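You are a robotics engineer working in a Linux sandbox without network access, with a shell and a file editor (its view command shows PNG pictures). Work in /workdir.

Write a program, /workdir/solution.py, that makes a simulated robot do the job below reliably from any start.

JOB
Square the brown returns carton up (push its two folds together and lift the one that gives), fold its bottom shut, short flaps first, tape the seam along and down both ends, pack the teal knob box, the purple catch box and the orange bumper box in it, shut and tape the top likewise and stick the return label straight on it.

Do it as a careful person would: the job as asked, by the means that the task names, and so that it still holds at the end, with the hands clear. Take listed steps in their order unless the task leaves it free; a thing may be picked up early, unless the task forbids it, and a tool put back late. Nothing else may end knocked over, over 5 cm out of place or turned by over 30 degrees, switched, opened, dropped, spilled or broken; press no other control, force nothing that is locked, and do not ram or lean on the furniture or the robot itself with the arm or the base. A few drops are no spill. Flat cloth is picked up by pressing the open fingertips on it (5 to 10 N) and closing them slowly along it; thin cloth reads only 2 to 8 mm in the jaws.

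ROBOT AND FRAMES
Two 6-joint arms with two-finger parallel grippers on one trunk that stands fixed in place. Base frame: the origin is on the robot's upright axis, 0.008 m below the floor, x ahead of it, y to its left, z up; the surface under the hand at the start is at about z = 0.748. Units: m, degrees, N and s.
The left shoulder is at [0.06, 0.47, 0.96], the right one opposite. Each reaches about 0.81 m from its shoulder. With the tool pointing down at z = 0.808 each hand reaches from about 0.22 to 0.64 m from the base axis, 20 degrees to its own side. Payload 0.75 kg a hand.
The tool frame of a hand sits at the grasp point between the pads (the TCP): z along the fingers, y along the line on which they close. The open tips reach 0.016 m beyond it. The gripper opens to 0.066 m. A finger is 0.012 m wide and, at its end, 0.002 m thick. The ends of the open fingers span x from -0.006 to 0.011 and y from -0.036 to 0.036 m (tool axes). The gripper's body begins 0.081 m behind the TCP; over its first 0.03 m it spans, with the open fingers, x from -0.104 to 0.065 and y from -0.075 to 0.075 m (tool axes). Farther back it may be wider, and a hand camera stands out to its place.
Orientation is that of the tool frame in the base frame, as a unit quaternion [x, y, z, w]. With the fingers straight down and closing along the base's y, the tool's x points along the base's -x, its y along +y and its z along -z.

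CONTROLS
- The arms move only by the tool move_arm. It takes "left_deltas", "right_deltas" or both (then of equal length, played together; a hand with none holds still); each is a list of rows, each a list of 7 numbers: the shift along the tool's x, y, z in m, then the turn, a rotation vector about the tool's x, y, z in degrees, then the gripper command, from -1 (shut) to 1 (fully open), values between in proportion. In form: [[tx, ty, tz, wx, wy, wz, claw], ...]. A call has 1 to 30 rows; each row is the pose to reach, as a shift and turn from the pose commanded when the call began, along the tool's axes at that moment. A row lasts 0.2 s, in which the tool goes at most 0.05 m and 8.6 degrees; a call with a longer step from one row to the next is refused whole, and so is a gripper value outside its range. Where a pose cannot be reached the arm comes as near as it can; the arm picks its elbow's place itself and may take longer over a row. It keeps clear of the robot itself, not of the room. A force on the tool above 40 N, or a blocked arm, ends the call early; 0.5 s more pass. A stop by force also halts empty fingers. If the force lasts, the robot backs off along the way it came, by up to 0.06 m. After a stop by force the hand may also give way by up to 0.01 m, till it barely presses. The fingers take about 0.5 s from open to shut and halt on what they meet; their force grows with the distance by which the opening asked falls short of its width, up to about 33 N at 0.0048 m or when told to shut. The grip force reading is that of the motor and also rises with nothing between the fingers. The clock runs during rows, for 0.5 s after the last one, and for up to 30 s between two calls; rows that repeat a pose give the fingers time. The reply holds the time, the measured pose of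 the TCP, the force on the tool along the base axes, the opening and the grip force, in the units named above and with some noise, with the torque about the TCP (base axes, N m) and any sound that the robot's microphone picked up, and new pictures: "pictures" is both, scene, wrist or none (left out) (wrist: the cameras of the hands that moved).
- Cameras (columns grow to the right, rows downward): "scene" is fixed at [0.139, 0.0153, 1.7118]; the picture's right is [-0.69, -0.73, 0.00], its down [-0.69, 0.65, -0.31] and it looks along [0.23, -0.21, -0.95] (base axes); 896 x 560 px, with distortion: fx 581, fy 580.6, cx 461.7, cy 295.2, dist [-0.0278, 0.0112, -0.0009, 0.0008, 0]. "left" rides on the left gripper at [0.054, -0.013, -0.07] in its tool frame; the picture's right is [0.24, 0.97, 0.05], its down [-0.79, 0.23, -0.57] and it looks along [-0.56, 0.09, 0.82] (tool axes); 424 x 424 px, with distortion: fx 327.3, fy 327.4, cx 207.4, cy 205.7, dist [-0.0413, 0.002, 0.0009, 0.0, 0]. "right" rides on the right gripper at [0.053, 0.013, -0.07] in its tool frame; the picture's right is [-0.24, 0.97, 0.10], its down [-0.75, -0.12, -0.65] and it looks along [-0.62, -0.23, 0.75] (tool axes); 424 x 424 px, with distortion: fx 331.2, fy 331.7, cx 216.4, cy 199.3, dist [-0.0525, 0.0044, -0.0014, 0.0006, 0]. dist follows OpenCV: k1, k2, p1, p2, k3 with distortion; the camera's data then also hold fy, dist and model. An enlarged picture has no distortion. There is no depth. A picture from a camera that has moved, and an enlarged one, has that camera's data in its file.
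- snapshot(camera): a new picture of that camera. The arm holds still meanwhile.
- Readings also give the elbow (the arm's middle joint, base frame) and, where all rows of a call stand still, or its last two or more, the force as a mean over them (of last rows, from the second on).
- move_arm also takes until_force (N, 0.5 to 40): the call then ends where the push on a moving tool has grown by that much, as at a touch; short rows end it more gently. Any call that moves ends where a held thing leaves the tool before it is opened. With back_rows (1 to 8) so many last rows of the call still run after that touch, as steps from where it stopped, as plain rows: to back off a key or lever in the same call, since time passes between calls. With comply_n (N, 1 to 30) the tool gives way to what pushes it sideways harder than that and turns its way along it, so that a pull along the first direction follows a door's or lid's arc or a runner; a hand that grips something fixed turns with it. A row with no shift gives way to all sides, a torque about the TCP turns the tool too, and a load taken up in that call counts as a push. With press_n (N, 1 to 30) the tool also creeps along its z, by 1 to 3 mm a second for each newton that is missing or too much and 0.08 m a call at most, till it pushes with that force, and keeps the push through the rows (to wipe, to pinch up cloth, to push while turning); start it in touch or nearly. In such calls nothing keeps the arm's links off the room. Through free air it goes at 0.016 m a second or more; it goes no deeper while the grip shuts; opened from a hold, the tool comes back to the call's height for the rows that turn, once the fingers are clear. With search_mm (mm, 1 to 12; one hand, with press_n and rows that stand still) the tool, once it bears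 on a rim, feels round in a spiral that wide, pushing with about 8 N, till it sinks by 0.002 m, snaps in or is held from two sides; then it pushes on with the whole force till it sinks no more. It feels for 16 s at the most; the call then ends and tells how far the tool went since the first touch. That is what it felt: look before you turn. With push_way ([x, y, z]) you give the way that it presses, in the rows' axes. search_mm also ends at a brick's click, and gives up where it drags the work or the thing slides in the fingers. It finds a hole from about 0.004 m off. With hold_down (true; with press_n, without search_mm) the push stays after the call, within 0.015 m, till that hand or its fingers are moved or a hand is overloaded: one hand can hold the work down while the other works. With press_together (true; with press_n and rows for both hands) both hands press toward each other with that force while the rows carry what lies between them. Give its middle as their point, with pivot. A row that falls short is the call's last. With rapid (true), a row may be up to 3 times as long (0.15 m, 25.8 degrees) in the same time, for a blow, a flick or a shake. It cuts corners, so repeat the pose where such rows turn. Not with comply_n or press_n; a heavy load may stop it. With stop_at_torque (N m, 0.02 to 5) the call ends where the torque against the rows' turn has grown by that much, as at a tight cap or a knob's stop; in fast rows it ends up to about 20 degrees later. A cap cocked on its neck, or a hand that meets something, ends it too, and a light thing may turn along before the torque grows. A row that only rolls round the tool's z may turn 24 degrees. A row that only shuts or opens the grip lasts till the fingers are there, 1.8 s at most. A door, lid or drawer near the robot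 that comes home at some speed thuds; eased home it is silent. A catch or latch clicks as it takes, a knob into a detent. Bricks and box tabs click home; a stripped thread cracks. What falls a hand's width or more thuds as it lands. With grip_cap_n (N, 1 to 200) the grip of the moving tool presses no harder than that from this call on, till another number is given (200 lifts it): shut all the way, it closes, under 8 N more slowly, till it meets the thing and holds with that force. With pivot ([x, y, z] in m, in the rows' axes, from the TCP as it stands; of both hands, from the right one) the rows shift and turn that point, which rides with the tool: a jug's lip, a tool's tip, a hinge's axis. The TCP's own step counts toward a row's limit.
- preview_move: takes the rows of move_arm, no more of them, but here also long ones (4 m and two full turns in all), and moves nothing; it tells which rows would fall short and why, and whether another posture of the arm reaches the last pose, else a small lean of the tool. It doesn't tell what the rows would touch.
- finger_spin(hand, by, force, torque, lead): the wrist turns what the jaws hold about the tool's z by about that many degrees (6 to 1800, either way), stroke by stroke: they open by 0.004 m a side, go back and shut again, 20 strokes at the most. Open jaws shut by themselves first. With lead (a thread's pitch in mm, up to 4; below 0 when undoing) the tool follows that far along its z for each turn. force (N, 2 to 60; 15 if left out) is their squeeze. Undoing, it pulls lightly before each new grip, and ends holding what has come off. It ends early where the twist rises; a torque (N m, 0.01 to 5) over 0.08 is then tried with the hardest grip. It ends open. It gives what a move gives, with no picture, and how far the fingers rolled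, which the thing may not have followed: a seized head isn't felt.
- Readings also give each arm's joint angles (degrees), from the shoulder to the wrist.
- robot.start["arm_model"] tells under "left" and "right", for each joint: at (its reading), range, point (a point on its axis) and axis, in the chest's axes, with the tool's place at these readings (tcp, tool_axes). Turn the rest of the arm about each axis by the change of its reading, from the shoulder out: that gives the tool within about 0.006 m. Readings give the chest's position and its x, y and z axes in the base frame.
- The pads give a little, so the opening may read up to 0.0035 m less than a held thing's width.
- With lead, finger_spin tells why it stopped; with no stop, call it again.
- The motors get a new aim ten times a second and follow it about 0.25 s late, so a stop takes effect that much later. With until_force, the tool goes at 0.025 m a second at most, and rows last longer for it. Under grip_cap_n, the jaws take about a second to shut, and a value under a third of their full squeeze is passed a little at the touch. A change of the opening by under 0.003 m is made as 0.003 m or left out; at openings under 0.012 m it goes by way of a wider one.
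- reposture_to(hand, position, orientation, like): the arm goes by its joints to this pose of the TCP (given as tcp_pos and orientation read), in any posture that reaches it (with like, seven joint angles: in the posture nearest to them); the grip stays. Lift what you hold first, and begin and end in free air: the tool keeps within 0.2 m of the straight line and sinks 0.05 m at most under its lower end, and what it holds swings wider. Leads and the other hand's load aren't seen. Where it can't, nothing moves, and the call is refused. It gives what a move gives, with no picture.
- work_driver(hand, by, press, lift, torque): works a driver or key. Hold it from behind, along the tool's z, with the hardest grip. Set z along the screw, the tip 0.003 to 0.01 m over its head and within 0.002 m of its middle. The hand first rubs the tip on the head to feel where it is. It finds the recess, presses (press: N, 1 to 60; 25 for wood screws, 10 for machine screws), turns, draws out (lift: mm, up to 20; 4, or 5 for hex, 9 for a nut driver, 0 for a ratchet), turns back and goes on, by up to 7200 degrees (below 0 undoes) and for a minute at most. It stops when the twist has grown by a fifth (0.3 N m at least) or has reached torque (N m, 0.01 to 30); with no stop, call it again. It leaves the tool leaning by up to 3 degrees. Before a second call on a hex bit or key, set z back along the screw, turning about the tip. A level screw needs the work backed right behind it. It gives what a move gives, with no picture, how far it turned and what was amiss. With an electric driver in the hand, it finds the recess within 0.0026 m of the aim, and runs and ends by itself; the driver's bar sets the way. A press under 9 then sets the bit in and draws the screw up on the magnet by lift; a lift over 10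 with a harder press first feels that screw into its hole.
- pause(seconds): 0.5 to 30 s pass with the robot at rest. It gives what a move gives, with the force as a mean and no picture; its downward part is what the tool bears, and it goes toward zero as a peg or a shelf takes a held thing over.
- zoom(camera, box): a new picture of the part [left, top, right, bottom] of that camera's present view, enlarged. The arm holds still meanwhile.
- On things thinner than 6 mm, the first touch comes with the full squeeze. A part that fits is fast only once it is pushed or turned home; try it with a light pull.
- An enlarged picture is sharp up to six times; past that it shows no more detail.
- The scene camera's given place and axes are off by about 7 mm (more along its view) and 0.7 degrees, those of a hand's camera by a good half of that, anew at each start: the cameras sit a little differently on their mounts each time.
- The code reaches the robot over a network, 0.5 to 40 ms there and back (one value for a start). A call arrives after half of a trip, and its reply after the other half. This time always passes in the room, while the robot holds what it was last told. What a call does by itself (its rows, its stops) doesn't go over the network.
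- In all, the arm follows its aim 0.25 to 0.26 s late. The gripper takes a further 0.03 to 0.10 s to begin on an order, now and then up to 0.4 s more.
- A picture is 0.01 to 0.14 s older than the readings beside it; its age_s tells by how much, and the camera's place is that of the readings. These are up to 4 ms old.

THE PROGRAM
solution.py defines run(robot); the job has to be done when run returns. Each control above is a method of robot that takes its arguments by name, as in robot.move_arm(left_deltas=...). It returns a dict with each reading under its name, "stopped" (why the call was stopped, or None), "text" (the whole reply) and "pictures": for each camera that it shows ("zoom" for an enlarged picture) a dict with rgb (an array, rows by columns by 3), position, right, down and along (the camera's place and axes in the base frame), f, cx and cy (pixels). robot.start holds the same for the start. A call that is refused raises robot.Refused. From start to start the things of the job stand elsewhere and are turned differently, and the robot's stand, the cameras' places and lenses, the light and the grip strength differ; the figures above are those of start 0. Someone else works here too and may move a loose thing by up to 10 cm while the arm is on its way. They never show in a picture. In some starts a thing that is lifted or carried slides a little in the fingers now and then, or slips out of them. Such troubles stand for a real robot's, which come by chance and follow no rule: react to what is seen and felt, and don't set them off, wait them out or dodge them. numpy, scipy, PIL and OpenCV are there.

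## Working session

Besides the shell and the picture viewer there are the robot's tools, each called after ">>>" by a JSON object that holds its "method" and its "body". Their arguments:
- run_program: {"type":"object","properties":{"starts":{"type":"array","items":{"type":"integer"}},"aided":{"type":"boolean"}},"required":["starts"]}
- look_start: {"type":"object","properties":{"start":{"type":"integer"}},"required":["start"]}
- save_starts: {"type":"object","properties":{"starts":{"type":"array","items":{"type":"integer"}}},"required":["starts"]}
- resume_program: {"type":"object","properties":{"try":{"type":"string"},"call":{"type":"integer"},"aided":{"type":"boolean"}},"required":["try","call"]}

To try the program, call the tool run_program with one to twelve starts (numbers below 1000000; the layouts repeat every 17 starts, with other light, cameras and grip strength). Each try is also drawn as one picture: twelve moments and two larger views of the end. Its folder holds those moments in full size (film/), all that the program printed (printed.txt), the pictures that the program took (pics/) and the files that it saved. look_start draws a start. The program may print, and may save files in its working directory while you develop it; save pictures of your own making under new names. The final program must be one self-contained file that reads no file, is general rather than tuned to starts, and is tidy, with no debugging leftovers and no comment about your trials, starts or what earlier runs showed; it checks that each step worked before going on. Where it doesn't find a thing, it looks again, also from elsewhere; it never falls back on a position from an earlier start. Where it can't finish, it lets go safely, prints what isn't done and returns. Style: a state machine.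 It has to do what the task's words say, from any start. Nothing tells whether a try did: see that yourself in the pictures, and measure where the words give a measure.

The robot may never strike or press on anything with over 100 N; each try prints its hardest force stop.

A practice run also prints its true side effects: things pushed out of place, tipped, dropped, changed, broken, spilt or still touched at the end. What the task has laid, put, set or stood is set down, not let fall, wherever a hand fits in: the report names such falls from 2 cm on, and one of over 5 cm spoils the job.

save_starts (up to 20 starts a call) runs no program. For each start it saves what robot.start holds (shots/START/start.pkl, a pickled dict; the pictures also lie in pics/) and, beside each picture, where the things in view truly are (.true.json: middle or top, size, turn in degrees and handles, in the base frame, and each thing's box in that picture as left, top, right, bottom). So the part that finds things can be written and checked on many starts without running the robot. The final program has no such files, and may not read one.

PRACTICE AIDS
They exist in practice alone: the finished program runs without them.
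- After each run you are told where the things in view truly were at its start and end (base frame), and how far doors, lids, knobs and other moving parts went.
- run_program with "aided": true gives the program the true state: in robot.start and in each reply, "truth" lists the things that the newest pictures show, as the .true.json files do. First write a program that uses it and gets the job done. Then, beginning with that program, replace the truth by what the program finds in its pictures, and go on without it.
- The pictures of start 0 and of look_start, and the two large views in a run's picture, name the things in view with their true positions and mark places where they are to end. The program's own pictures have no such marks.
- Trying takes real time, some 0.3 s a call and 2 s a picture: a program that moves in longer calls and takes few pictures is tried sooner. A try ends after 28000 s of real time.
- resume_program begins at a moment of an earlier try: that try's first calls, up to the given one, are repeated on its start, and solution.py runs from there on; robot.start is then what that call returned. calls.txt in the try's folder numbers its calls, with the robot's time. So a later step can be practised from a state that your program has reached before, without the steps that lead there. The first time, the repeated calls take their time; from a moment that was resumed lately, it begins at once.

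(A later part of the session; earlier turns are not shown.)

```bash
cd /workdir && cat src/p9c_job.py && cat src/p2_motion.py
```

```text
# ---------------------------------------------------------------- the job

MOST_SETBACKS = 5  # in one state before the job is given up
MOST_VISITS = 25  # to one state for one task
MOST_MOVES = 7  # of the carton for one task
SQUARING, BOTTOM, TURNING, TOP = "squaring up", "taping the bottom shut", "turning over", "taping the top shut"
WORDING = {LABEL: f"sticking the {LABEL} on straight", **{name: f"packing the {name}" for name in BOXES}}


class State(enum.Enum):
    SURVEY = enum.auto()
    MAKE_ROOM = enum.auto()
    OPEN_UP = enum.auto()
    SQUARE = enum.auto()
    SET_IN_PLACE = enum.auto()
    SPREAD_LONG = enum.auto()
    FOLD_SHORT = enum.auto()
    CREASE_SHORT = enum.auto()
    FOLD_LONG = enum.auto()
    TAKE_GUN = enum.auto()
    TAPE = enum.auto()
    RETURN_GUN = enum.auto()
    CHECK_TAPE = enum.auto()
    TURN_OVER = enum.auto()
    PACK = enum.auto()
    TAKE_LABEL = enum.auto()
    STICK_LABEL = enum.auto()
    RUB_LABEL = enum.auto()
    RECOVER = enum.auto()
    WITHDRAW = enum.auto()
    DONE = enum.auto()


class Job:
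    """The state machine. Each state has a method of its name that returns the next state.

    A state that finds that its step has not worked raises Setback; it is then begun anew by way of RECOVER.
    """

    def __init__(self, robot):
        self.mover = Mover(robot)
        self.bench = Bench(self.mover)
        self.to_do = [SQUARING, BOTTOM, TURNING, *BOXES, TOP, LABEL]
        self.flaps, self.taping = SHORT_FLAPS + LONG_FLAPS, Taping()  # still to be folded and taped on this side
        self.spot = None  # where the carton is to stand for the next task
        self.gun_home = self.gun_left_at = None
        self.interrupted = State.SURVEY
        self.visits, self.setbacks, self.moves = Counter(), Counter(), Counter()

    @property
    def carton(self):
        return self.bench.things[CARTON]

    def step(self, state):
        """A state as it is used for the present task."""
        return state, len(self.to_do)

    def in_place(self):
        """Whether the carton stands where the next task can be done."""
        if self.carton.posture != self.spot.posture:
            return False
        return alike(self.carton.params, self.spot.params, 0.8) or self.to_do[0] != TURNING and min(
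            standing_ease(self.bench, self.carton), work_ease(self.mover, self.carton)) > 0.35

    def next_work(self):
        """The state that goes on with the carton once it stands in place."""
        if self.to_do[0] not in (BOTTOM, TOP):
            return State.TURN_OVER if self.to_do[0] == TURNING else State.PACK
        if not self.flaps:
            return State.TAKE_GUN
        if self.flaps[0] in LONG_FLAPS:
            return State.FOLD_LONG
        if self.carton.flaps[self.flaps[0]] >= HALF_FOLDED:
            return State.CREASE_SHORT
        caught = self.setbacks[self.step(State.FOLD_SHORT)] > self.visits[self.step(State.SPREAD_LONG)]
        return State.SPREAD_LONG if caught and max(self.carton.flaps[LONG_FLAPS]) > 0.5 else State.FOLD_SHORT

    def holds(self, name):
        return any(arm.cargo.name == name for arm in self.mover.arms.values())

    def advance(self, state):
        """Carries out a state and returns the next one."""
        self.visits[self.step(state)] += state not in (State.RECOVER, State.WITHDRAW)
        try:
            require(self.visits[self.step(state)] <= MOST_VISITS, "the work does not get on")
            return getattr(self, state.name.lower())()
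        except Exception as trouble:  # whatever it is, the hands are to let go safely
            return self.set_back(state, trouble)

    def set_back(self, state, trouble):
        """Counts a setback; after too many in one step, the job is wound up."""
        print(f"Setback in {state.name}: {trouble}")
        if state is not State.RECOVER:
            self.interrupted = state
        self.setbacks[self.step(self.interrupted)] += 1
        if self.setbacks[self.step(self.interrupted)] > MOST_SETBACKS:
            if self.interrupted is State.WITHDRAW:
                return State.DONE
            self.interrupted = State.WITHDRAW
        return State.RECOVER

    def survey(self):
        for hand in HANDS:
            self.mover.anchor(hand)
        self.bench.survey(self.setbacks[self.step(State.SURVEY)])
        self.gun_home = self.gun_left_at = self.bench.things[GUN].params
        LOG("edge", self.bench.edge)
        return State.MAKE_ROOM

    def make_room(self):
        bench = self.bench
        goal = place_to_open(bench)
        LOG("drag", (goal - bench.things[FLAT].params)[:2])
        clear_boxes(bench, opening_room(self.mover, goal))
        if np.linalg.norm(goal - bench.things[FLAT].params) > 0.01:
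            drag_flat(bench, goal)
        return State.OPEN_UP

    def open_up(self):
        pop_open(self.bench, (0, -0.0012, 0.0006)[self.setbacks[self.step(State.OPEN_UP)] % 3])
        return State.SQUARE

    def square(self):
        overfold(self.bench)
        require(abs(self.carton.corner - 90) < 10, "the carton is not square")
        self.to_do.remove(SQUARING)
        return State.SET_IN_PLACE

    def set_in_place(self):
        bench, carton, task = self.bench, self.carton, self.to_do[0]
        if self.spot is None:
            posture = BOTTOM_UP if task == BOTTOM else UPRIGHT
            self.spot = turning_spot(bench, carton) if task == TURNING else work_spot(bench, posture)
        if self.in_place():
            return self.next_work()
        self.moves[task] += 1
        require(self.moves[task] <= MOST_MOVES, "the carton does not come to stand where it should")
        if task in (BOTTOM, TEAL) and min(carton.flaps[LONG_FLAPS]) < UNFOLDED:
            stand = next_stand(bench, self.spot)
            clear_boxes(bench, [stand.footprint(), self.spot.footprint(HAND_ROOM)])
            carry_by_flap(bench, stand)
        else:
            room = sliding_room(carton, self.spot) + turning_room(self.spot) * (task == TURNING)
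            clear_boxes(bench, room, [name for name in BOXES if name in self.to_do])
            slide(bench, self.spot)
        return State.SET_IN_PLACE

    def spread_long(self):
        spread_flaps(self.bench)
        return State.SET_IN_PLACE

    def fold_short(self):
        fold_flap(self.bench, self.flaps[0])
        return State.SET_IN_PLACE

    def crease_short(self):
        enough = CREASED[self.flaps[0]] - 2 * self.setbacks[self.step(State.CREASE_SHORT)]
        require(crease_flap(self.bench, self.flaps[0]) >= enough, "a short flap has sprung back")
        self.flaps.pop(0)
        return State.SET_IN_PLACE

    def fold_long(self):
        fold_flap(self.bench, self.flaps[0])
        self.flaps.pop(0)
        return State.SET_IN_PLACE

    def take_gun(self):
        if not self.holds(GUN):
            grip_gun(self.bench)
            found = self.bench.things[GUN].params
            if self.gun_left_at is not None and not alike(found, self.gun_left_at):
                self.gun_home = found  # someone else has given it a new place
            self.gun_left_at = None
            lift_gun(self.bench)
        return State.TAPE if self.taping.to_do else State.RETURN_GUN

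    def tape(self):
        if not self.holds(GUN):
            return State.TAKE_GUN
        if self.in_place():
            tape_seam(self.bench, self.taping)
        return State.RETURN_GUN

    def return_gun(self):
        if self.holds(GUN):
            lay_gun(self.bench, self.gun_home)
        found = self.bench.look(GUN, [RIGHT]).params
        if not alike(found, self.gun_home, 1.8):
            return State.TAKE_GUN
        self.gun_left_at = found
        return State.CHECK_TAPE

    def check_tape(self):
        if self.taping.to_do:
            return State.SET_IN_PLACE
        self.taping.to_do = missing_strokes(self.bench, self.taping, self.setbacks[self.step(State.CHECK_TAPE)])
        require(not self.taping.to_do, "some tape is missing")
        self.flaps, self.taping, self.spot = SHORT_FLAPS + LONG_FLAPS, Taping(), None
        return State.SET_IN_PLACE if self.to_do.pop(0) == BOTTOM else State.TAKE_LABEL

    def turn_over(self):
        if self.in_place():
            clear_boxes(self.bench, turning_room(self.carton))
            turn_over(self.bench)
        if self.carton.posture == UPRIGHT:
            self.to_do.remove(TURNING)
            self.spot = None
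        return State.SET_IN_PLACE

    def pack(self):
        pack_box(self.bench, self.bench.things[self.to_do[0]])
        self.to_do.pop(0)
        return State.PACK if self.to_do[0] in BOXES else State.FOLD_SHORT

    def take_label(self):
        take_label(self.bench)
        return State.STICK_LABEL

    def stick_label(self):
        if not self.holds(LABEL):
            return State.TAKE_LABEL
        stick_label(self.bench)
        return State.RUB_LABEL

    def rub_label(self):
        if abs(rub_label(self.bench)) < 5:
            self.to_do.remove(LABEL)
        return State.WITHDRAW

    def recover(self):
        self.bench.free_hands()
        for hand, arm in self.mover.arms.items():
            if arm.cargo.name in BOXES:
                put_box_back(self.bench, hand)
        if self.interrupted is not State.WITHDRAW:
            self.bench.find_carton()
        if self.interrupted in (State.OPEN_UP, State.SQUARE):
            return State.OPEN_UP if CARTON in self.bench.things else State.MAKE_ROOM
        if self.interrupted in (State.SPREAD_LONG, State.FOLD_SHORT, State.CREASE_SHORT, State.FOLD_LONG, State.PACK):
            return State.SET_IN_PLACE
        return self.interrupted

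    def withdraw(self):
        if self.holds(GUN):
            lay_gun(self.bench, self.gun_home)
        for hand, arm in self.mover.arms.items():
            if arm.cargo is not EMPTY:
                self.mover.let_down([hand])
                self.bench.free_hands()
        self.bench.park()
        return State.DONE


# ---------------------------------------------------------------- motion

ROW_TIME = 0.2
JOINT_STEP = vec(5, 4.5, 6, 10, 8, 10)  # degrees per row through free air
SAFE_GAP = 0.03
MOST_LAG = 0.045  # a hand that trails its command by much more counts as blocked
NOUGHT = np.zeros(3)
OPEN, SHUT = 1.0, -1.0

# Where a hand's fingertips are to be, how it is turned, its claw, the force that it exerts and,
# where that matters, the sign of its wrist's bend.
Waypoint = namedtuple("Waypoint", "place axes claw force bend", defaults=[NOUGHT, 0])

# What a hand holds: its name, width and weight and, in the hand's axes, its covering balls, its centre
# of mass, the point with which it presses and a direction that must not come to point downward.
Cargo = namedtuple("Cargo", "name width weight balls centre nose upside", defaults=[NOUGHT] * 3)
EMPTY = Cargo(None, 0, 0, NO_BALLS)


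def require(condition, trouble):
    if not condition:
        raise Setback(trouble)


def moved(waypoint, by):
    """The waypoint shifted and relieved of its force."""
    return Waypoint(waypoint.place + by, waypoint.axes, waypoint.claw)


def line(start, end, count):
    """Evenly spaced waypoints after `start` and up to `end`."""
    shares = np.arange(1, count + 1)[:, None] / count
    turns = start.axes @ to_matrix(shares * to_vector(start.axes.T @ end.axes))
    return [Waypoint(start.place + share * (end.place - start.place), axes, end.claw,
                     start.force + share * (end.force - start.force)) for share, axes in zip(shares, turns)]


def rows_needed(start, end, speed):
    return math.ceil(max(np.linalg.norm(end.place - start.place) / (speed * ROW_TIME),
                         np.linalg.norm(end.force - start.force) / 2, angle_between(start.axes, end.axes) / 6, 1))


def rows_apart(q, other_q):
    return np.linalg.norm((q - other_q) / JOINT_STEP, axis=-1)


def joint_line(start, end):
    return np.linspace(start, end, int(2 * rows_apart(start, end)) + 2)


def claw_for(opening):
    return min(opening / 0.033 - 1, OPEN)


class Arm:
    """One arm: its calibration, what it was last told and what it holds."""

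    def __init__(self, hand):
        self.hand = hand
        self.offset = np.zeros(6)  # true joint angles less the read ones
        self.mount = np.zeros(6)  # shift and turn of its camera from the stated place
        self.sense = np.zeros(6)  # the way each joint last moved
        self.claw, self.force = OPEN, NOUGHT
        self.cargo = EMPTY
        self.q = None  # true joint angles that it is meant to have
        self.sent = None  # TCP pose that the robot holds as its command

    @property
    def pose(self):
        return forward(self.hand, self.q)

    @property
    def waypoint(self):
        return Waypoint(*self.pose, self.claw, self.force)

    def nose(self, q):
        place, axes = forward(self.hand, q)
        return place + axes @ self.cargo.nose

    def margin(self, q):
        """Degrees left to the nearest joint limit."""
        read = q - self.offset
        return np.minimum(read - JOINT_LOW, JOINT_HIGH - read).min(-1)

    def follow(self, q, path, straight=0):
        """The joint angles at each of some closely spaced waypoints, going on from q.

        Within so many degrees of `straight`, the wrist bends on through instead of the forearm rolling round.
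        """
        joints = []
        for waypoint in path:
            joints.append(nearest(inverse(self.hand, waypoint.place, waypoint.axes), q))
            q = joints[-1] if abs(joints[-1][4]) >= straight else q
        return joints

    def way_along(self, path):
        """The joint angles at each of some closely spaced waypoints, the first being where the arm is."""
        for straight in (0, 12):
            q = np.array(self.follow(self.q, path, straight))
            if self.margin(q).min() >= min(self.margin(q[0]) - 0.5, 0):
                return q
            LOG("reach", self.hand, q[self.margin(q).argmin()], self.margin(q).argmin(), len(q))
        raise Setback(f"a move is beyond the {self.hand} arm's reach")

    def postures(self, path):
        """The joint angles at each waypoint, with the wrist bent the way that suits the whole path."""
        q = [inverse(self.hand, path[0].place, path[0].axes)]
        for start, end in zip(path, path[1:]):
            q += self.follow(q[-1], [end])
            if abs(q[-1][3] - q[-2][3]) > 30 or q[-1][4] * q[-2][4] < 0:
                q[-1] = self.follow(q[-2], line(start, end, rows_needed(start, end, 0.07)))[-1]
        q = np.array(q)
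        other = other_wrist(q[0]) + (q - q[0]) * (1, 1, 1, 1, -1, 1)
        if path[0].bend:
            return q if path[0].bend > 0 else other
        return max(q, other, key=lambda way: min(self.margin(way).min(), 30) - abs(way[0] - self.q).sum() / 60)

    def ready_for(self, path):
        """Whether the arm is at the start of a path, with its wrist bent the right way."""
        place, axes = self.pose
        return (np.linalg.norm(path[0].place - place) < 0.02 and angle_between(path[0].axes, axes) < 12
                and abs(self.postures(path)[0] - self.q).max() < 90)

    def balls(self, q=None, claw=None):
        return arm_balls(self.hand, self.q if q is None else q,
                         self.claw if claw is None else claw, self.cargo.balls)

    def strained(self):
        """The joint angles to aim at, so that the soft joints bear the cargo and exert the force."""
        place, axes = self.pose
        return (self.q + deflection(self.hand, self.q, place + axes @ self.cargo.centre, self.cargo.weight * Z)
                + deflection(self.hand, self.q, self.nose(self.q), self.force))

    def rows(self, steps):
        """Rows for move_arm that bring the arm truly to each (q, claw, force) in turn."""
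        origin, origin_axes = self.sent
        rows = []
        for step in steps:
            before = self.strained()
            self.q, self.claw, self.force = step
            self.sense = np.clip(self.sense + (self.strained() - before) / 0.3, -1, 1)
            place, axes = forward(self.hand, self.strained() + friction_lead(self.q, self.sense) - self.offset)
            last, last_axes = self.sent
            place, axes = self.sent = (last + limited(place - TIPS_PAST_TCP * axes[:, 2] - last, 0.049),
                                       last_axes @ to_matrix(limited(to_vector(last_axes.T @ axes), 8.5)))
            rows.append(np.r_[(place - origin) @ origin_axes, to_vector(origin_axes.T @ axes), self.claw].tolist())
        return rows


class Mover:
    """Moves both arms, along straight lines or on planned paths round the known obstacles."""

    def __init__(self, robot):
        self.robot = robot
        self.reading = robot.start
        self.arms = {hand: Arm(hand) for hand in HANDS}
        self.obstacles = {"shoulder plate": [SHOULDER_PLATE]}
        self.sounds = []

    def read_pose(self, hand):
        axes = Rotation.from_quat(self.reading[hand + "_orientation"]).as_matrix()
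        return vec(*self.reading[hand + "_tcp_pos"]), axes

    def read_joints(self, hand):
        place, axes = self.read_pose(hand)
        return nearest(inverse(hand, place + TIPS_PAST_TCP * axes[:, 2], axes),
                       MIRROR[hand] * np.delete(self.reading[hand + "_joint angles"], 2))

    def true_joints(self, hand):
        return self.read_joints(hand) + self.arms[hand].offset

    def true_pose(self, hand):
        return forward(hand, self.true_joints(hand))

    def error(self, hand):
        """How far the fingertips, or the nose of what they hold, are from where they are meant to be."""
        arm = self.arms[hand]
        return arm.nose(self.true_joints(hand)) - arm.nose(arm.q)

    def closing_in(self):
        """How much nearer to each other the hands are than their waypoints."""
        return (self.error(LEFT) - self.error(RIGHT)) @ unit(self.arms[RIGHT].pose[0] - self.arms[LEFT].pose[0])

    def push(self, hand):
        """What share of its sideways force a hand truly exerts, told by how far its soft waist has given."""
        arm = self.arms[hand]
        return 1 + (arm.q - self.true_joints(hand))[0] / deflection(hand, arm.q, arm.pose[0], arm.force)[0]

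    def corrected(self, hand, path):
        """Waypoints shifted so as to make up for how far a hand now hangs off its own."""
        return [waypoint._replace(place=waypoint.place - 0.8 * self.error(hand)) for waypoint in path]

    def opening(self, hand):
        return self.reading[hand + "_gripper_width"]

    def squeeze(self, hand):
        return self.reading[hand + "_grasp_force"]

    def empty(self, hands):
        return [hand for hand in hands if self.arms[hand].cargo is EMPTY]

    def holding(self, hand):
        width = self.arms[hand].cargo.width
        return width - min(0.006, 0.7 * width) <= self.opening(hand) < max(width + 0.008, 0.02)

    def check_hold(self, hand):
        require(self.holding(hand), f"the {self.arms[hand].cargo.name} is not in the fingers")

    def adopt(self, hand):
        """Takes the measured pose as the commanded one, as the robot does after a stop."""
        arm = self.arms[hand]
        arm.sent, arm.q = self.read_pose(hand), self.true_joints(hand)
        arm.sense, arm.force = np.zeros(6), NOUGHT

    def anchor(self, hand):
        """Commands the present pose outright, so that later rows have a known origin."""
        for _ in range(4):
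            self.adopt(hand)
            try:
                self.reading = self.robot.reposture_to(
                    hand=hand, position=list(self.reading[hand + "_tcp_pos"]),
                    orientation=list(self.reading[hand + "_orientation"]),
                    like=list(self.reading[hand + "_joint angles"]))
                return
            except self.robot.Refused:  # the hand is too near the robot's body
                away = (0.008 * (X + Z) @ self.read_pose(hand)[1]).tolist()
                self.reading = self.robot.move_arm(**{hand + "_deltas": [[*away, 0, 0, 0, self.arms[hand].claw]] * 2})

    def play(self, steps, hold=1, tries=3, **options):
        """Plays a list of (q, claw, force) for each hand named, one row apiece."""
        length = max(map(len, steps.values())) + hold
        steps = {hand: s + s[-1:] * (length - len(s)) for hand, s in steps.items()}
        for first in range(0, length, 30):
            rows = {hand + "_deltas": self.arms[hand].rows(s[first:first + 30]) for hand, s in steps.items()}
            self.reading = self.robot.move_arm(**rows, **options)
            self.sounds += str(self.reading.get("heard") or "").replace(",", " ").split()
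            if self.reading["stopped"]:
                for hand in steps:
                    self.adopt(hand)
                raise Setback(f"the move was stopped: {self.reading['stopped']}")
            if short := re.search(r"out of reach.*?row (\d+)", self.reading["text"]):
                done = min(first + int(short[1]), length - 1)
                return self.play_on({hand: s[done:] for hand, s in steps.items()}, tries - 1)
        for hand in steps:
            self.arms[hand].q = nearest(self.arms[hand].q, self.true_joints(hand))

    def play_on(self, steps, tries):
        """Takes up the steps that were left when a row fell short."""
        for hand in steps:
            self.anchor(hand)
        if tries and all(rows_apart(self.arms[hand].q, s[0][0]) < 8 or abs(s[0][0][4]) < 15
                         for hand, s in steps.items()):
            self.play({hand: [(q, *s[0][1:]) for q in joint_line(self.arms[hand].q, s[0][0])] + s
                       for hand, s in steps.items()}, 0, tries)
        else:
            require(all(np.linalg.norm(forward(hand, s[-1][0])[0] - self.arms[hand].pose[0]) < 0.012
                        for hand, s in steps.items()), "a move fell short")

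    def go(self, speed=0.12, hold=1, **paths):
        """Takes each hand named along straight lines through its waypoints, in step."""
        lines = {hand: [self.arms[hand].waypoint] for hand in paths}
        for ends in zip(*paths.values()):
            count = max(rows_needed(lines[hand][-1], end, speed) for hand, end in zip(paths, ends))
            for hand, end in zip(paths, ends):
                lines[hand] += line(lines[hand][-1], end, count)
        joints = {hand: self.arms[hand].way_along(lines[hand]) for hand in paths}
        splits = np.ceil(np.max([abs(np.diff(q, axis=0)).max(1) for q in joints.values()], axis=0) / 10 + 1e-6)
        steps = {}
        for hand, q in joints.items():
            steps[hand] = [(part, waypoint.claw, waypoint.force)
                           for start, end, waypoint, split in zip(q, q[1:], lines[hand][1:], splits)
                           for part in np.linspace(start, end, int(split) + 1)[1:]]
        self.play(steps, hold)

    def shift(self, speed=0.12, hold=1, **shifts):
        self.go(speed, hold, **{hand: [moved(self.arms[hand].waypoint, by)] for hand, by in shifts.items()})

    def let_down(self, hands):
        """Lowers hands until what they hold rests on something."""
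        for _ in range(30):
            starts = {hand: self.arms[hand].waypoint for hand in hands}
            self.go(0.06, **{hand: [start._replace(place=start.place - 0.01 * Z)] for hand, start in starts.items()})
            if np.mean([self.error(hand)[2] for hand in hands]) > 0.007:
                break
        for hand in hands:
            self.arms[hand].cargo = EMPTY

    def change_wrist(self, hand, path):
        """Goes to the start of a path through the straight wrist, the cargo's nose taking the shortest way."""
        arm = self.arms[hand]
        route = joint_line(arm.q, arm.postures(path)[0])
        for q, target in zip(route, np.linspace(arm.nose(route[0]), arm.nose(route[-1]), len(route))):
            q[:3] = least_squares(lambda upper: arm.nose(np.r_[upper, q[3:]]) - target, q[:3]).x
        self.play({hand: [(q, arm.claw, NOUGHT) for q in route]})

    def grip(self, hand, claw, hold=3, **options):
        self.play({hand: [(self.arms[hand].q, claw, self.arms[hand].force)]}, hold, **options)

    def wait(self, seconds):
        self.reading = self.robot.pause(seconds=seconds)

    def clearance(self, hand, q, claw=None, ignore=(), other_q=None):
        """Least gap to the obstacles, and to the other arm unless "arm" is to be ignored."""
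        centres, radii = self.arms[hand].balls(q, claw)
        gaps = [(distance_to(slab, centres) - radii).min(-1)
                for name, slabs in self.obstacles.items() if name not in ignore for slab in slabs]
        column = Slab(SHOULDER[hand] - 0.06 * Z, np.eye(3), vec(0.06, 0.06, 0.1))
        gaps.append((distance_to(column, centres) - radii)[..., :-12].min(-1))
        if "arm" not in ignore:
            others, other_radii = self.arms[LEFT if hand == RIGHT else RIGHT].balls(other_q)
            apart = np.linalg.norm(centres[..., None, :] - others[..., None, :, :], axis=-1)
            gaps.append((apart - radii[:, None] - other_radii).min((-1, -2)))
        return np.min(gaps, axis=0)

    def ease(self, hand, path, ignore=()):
        """How easily a hand passes through waypoints: 1 with ample room, below 0 not at all."""
        q = self.arms[hand].postures(path)
        gaps = self.clearance(hand, q, max(waypoint.claw for waypoint in path), ("arm", *ignore))
        return min((self.arms[hand].margin(q).min() - 1) / 8, (q[:, 2].min() - 48) / 12,
                   0.45 + abs(q[:, 4]).min() / 50, gaps.min() / 0.015, 1)

    def plan(self, hand, goal, claw, other_q):
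        """Joint angles, row by row, of a free route: random trees grown from both ends, then pulled taut."""
        arm = self.arms[hand]
        ends = np.array([arm.q, goal])
        end_gaps = self.clearance(hand, ends, claw, other_q=other_q) - 0.004
        random = np.random.default_rng(0)

        def reached(start, end):
            way = joint_line(start, end)
            wanted = np.minimum((end_gaps + 0.004 * rows_apart(way[:, None], ends)).min(1), SAFE_GAP)
            free = self.clearance(hand, way, claw, other_q=other_q) > wanted
            free &= (forward(hand, way)[1] @ arm.cargo.upside)[:, 2] > -0.2
            return end if free.all() else way[max(free.argmin() - 2, 0)]

        def extend(tree, target):
            route = min(tree, key=lambda route: rows_apart(route[-1], target))
            tree.append(route + [reached(route[-1], target)])
            return tree[-1][-1]

        trees, target = ([[arm.q]], [[goal]]), goal
        for attempt in range(1, 500):
            meeting = extend(trees[1 - attempt % 2], target)
            if extend(trees[attempt % 2], meeting) is meeting:
                break
            spread = min(1 + attempt / 8, 7)
            target = arm.q + np.clip(random.uniform(-0.3, 1.3), 0, 1) * (goal - arm.q)
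            target += random.normal(size=6) * random.uniform(0, spread) * JOINT_STEP
            target[1] -= random.uniform(0, 8 * spread)
            target = target.clip(JOINT_LOW + 8, JOINT_HIGH - 8)
        else:
            raise Setback(f"there is no free path for the {hand} arm")
        corners = trees[0][-1] + trees[1][-1][-2::-1]
        route = np.vstack([joint_line(a, b) for a, b in zip(corners, corners[1:])])
        for _ in range(60 * (attempt > 1)):
            first, last = np.sort(random.integers(-4, len(route) + 4, 2)).clip(0, len(route) - 1)
            if (reached(route[first], route[last]) == route[last]).all():
                route = np.vstack([route[:first], joint_line(route[first], route[last]), route[last + 1:]])
        return self.paced(hand, route)

    @staticmethod
    def paced(hand, q):
        """Spreads rows over a path in joint space, easing in and out."""
        places, axes = forward(hand, q)
        effort = np.max([np.linalg.norm(np.diff(places, axis=0), axis=1) / 0.036,
                         [angle_between(a, b) / 6.5 for a, b in zip(axes, axes[1:])],
                         abs(np.diff(q, axis=0) / JOINT_STEP).max(1)], axis=0)
        done = np.r_[0, np.cumsum(effort + 1e-9)]
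        pace = np.r_[0.4, np.ones(math.ceil(done[-1]) - 1), 0.5, 0.2]
        marks = np.cumsum(pace) / pace.sum() * done[-1]
        return np.column_stack([np.interp(marks, done, joint) for joint in q.T])

    def travel(self, hold=1, **paths):
        """Takes each hand named to the start of its path on a free route; both at once where that is safe."""
        routes = {}
        for hand, path in paths.items():
            arm = self.arms[hand]
            goal = arm.postures(path)[0]
            if arm.margin(goal) < 0:
                LOG("reach", hand, goal)
                raise Setback(f"a place is beyond the {hand} arm's reach")
            other_q = next(iter(routes.values()))[-1] if routes else None
            routes[hand] = self.plan(hand, goal, max(path[0].claw, arm.claw), other_q)
        steps = {hand: [(q, paths[hand][0].claw, NOUGHT) for q in route] for hand, route in routes.items()}
        if len(routes) == 2:
            rows = np.arange(max(map(len, routes.values())))
            left, right = (routes[hand].take(rows, axis=0, mode="clip") for hand in HANDS)
            gaps = self.clearance(LEFT, left, ignore=self.obstacles, other_q=right)
            if gaps.min() < min(SAFE_GAP, gaps[0], gaps[-1]):
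                first = next(iter(paths))
                self.play({first: steps.pop(first)}, 0)
        if steps:
            self.play(steps, hold)
```

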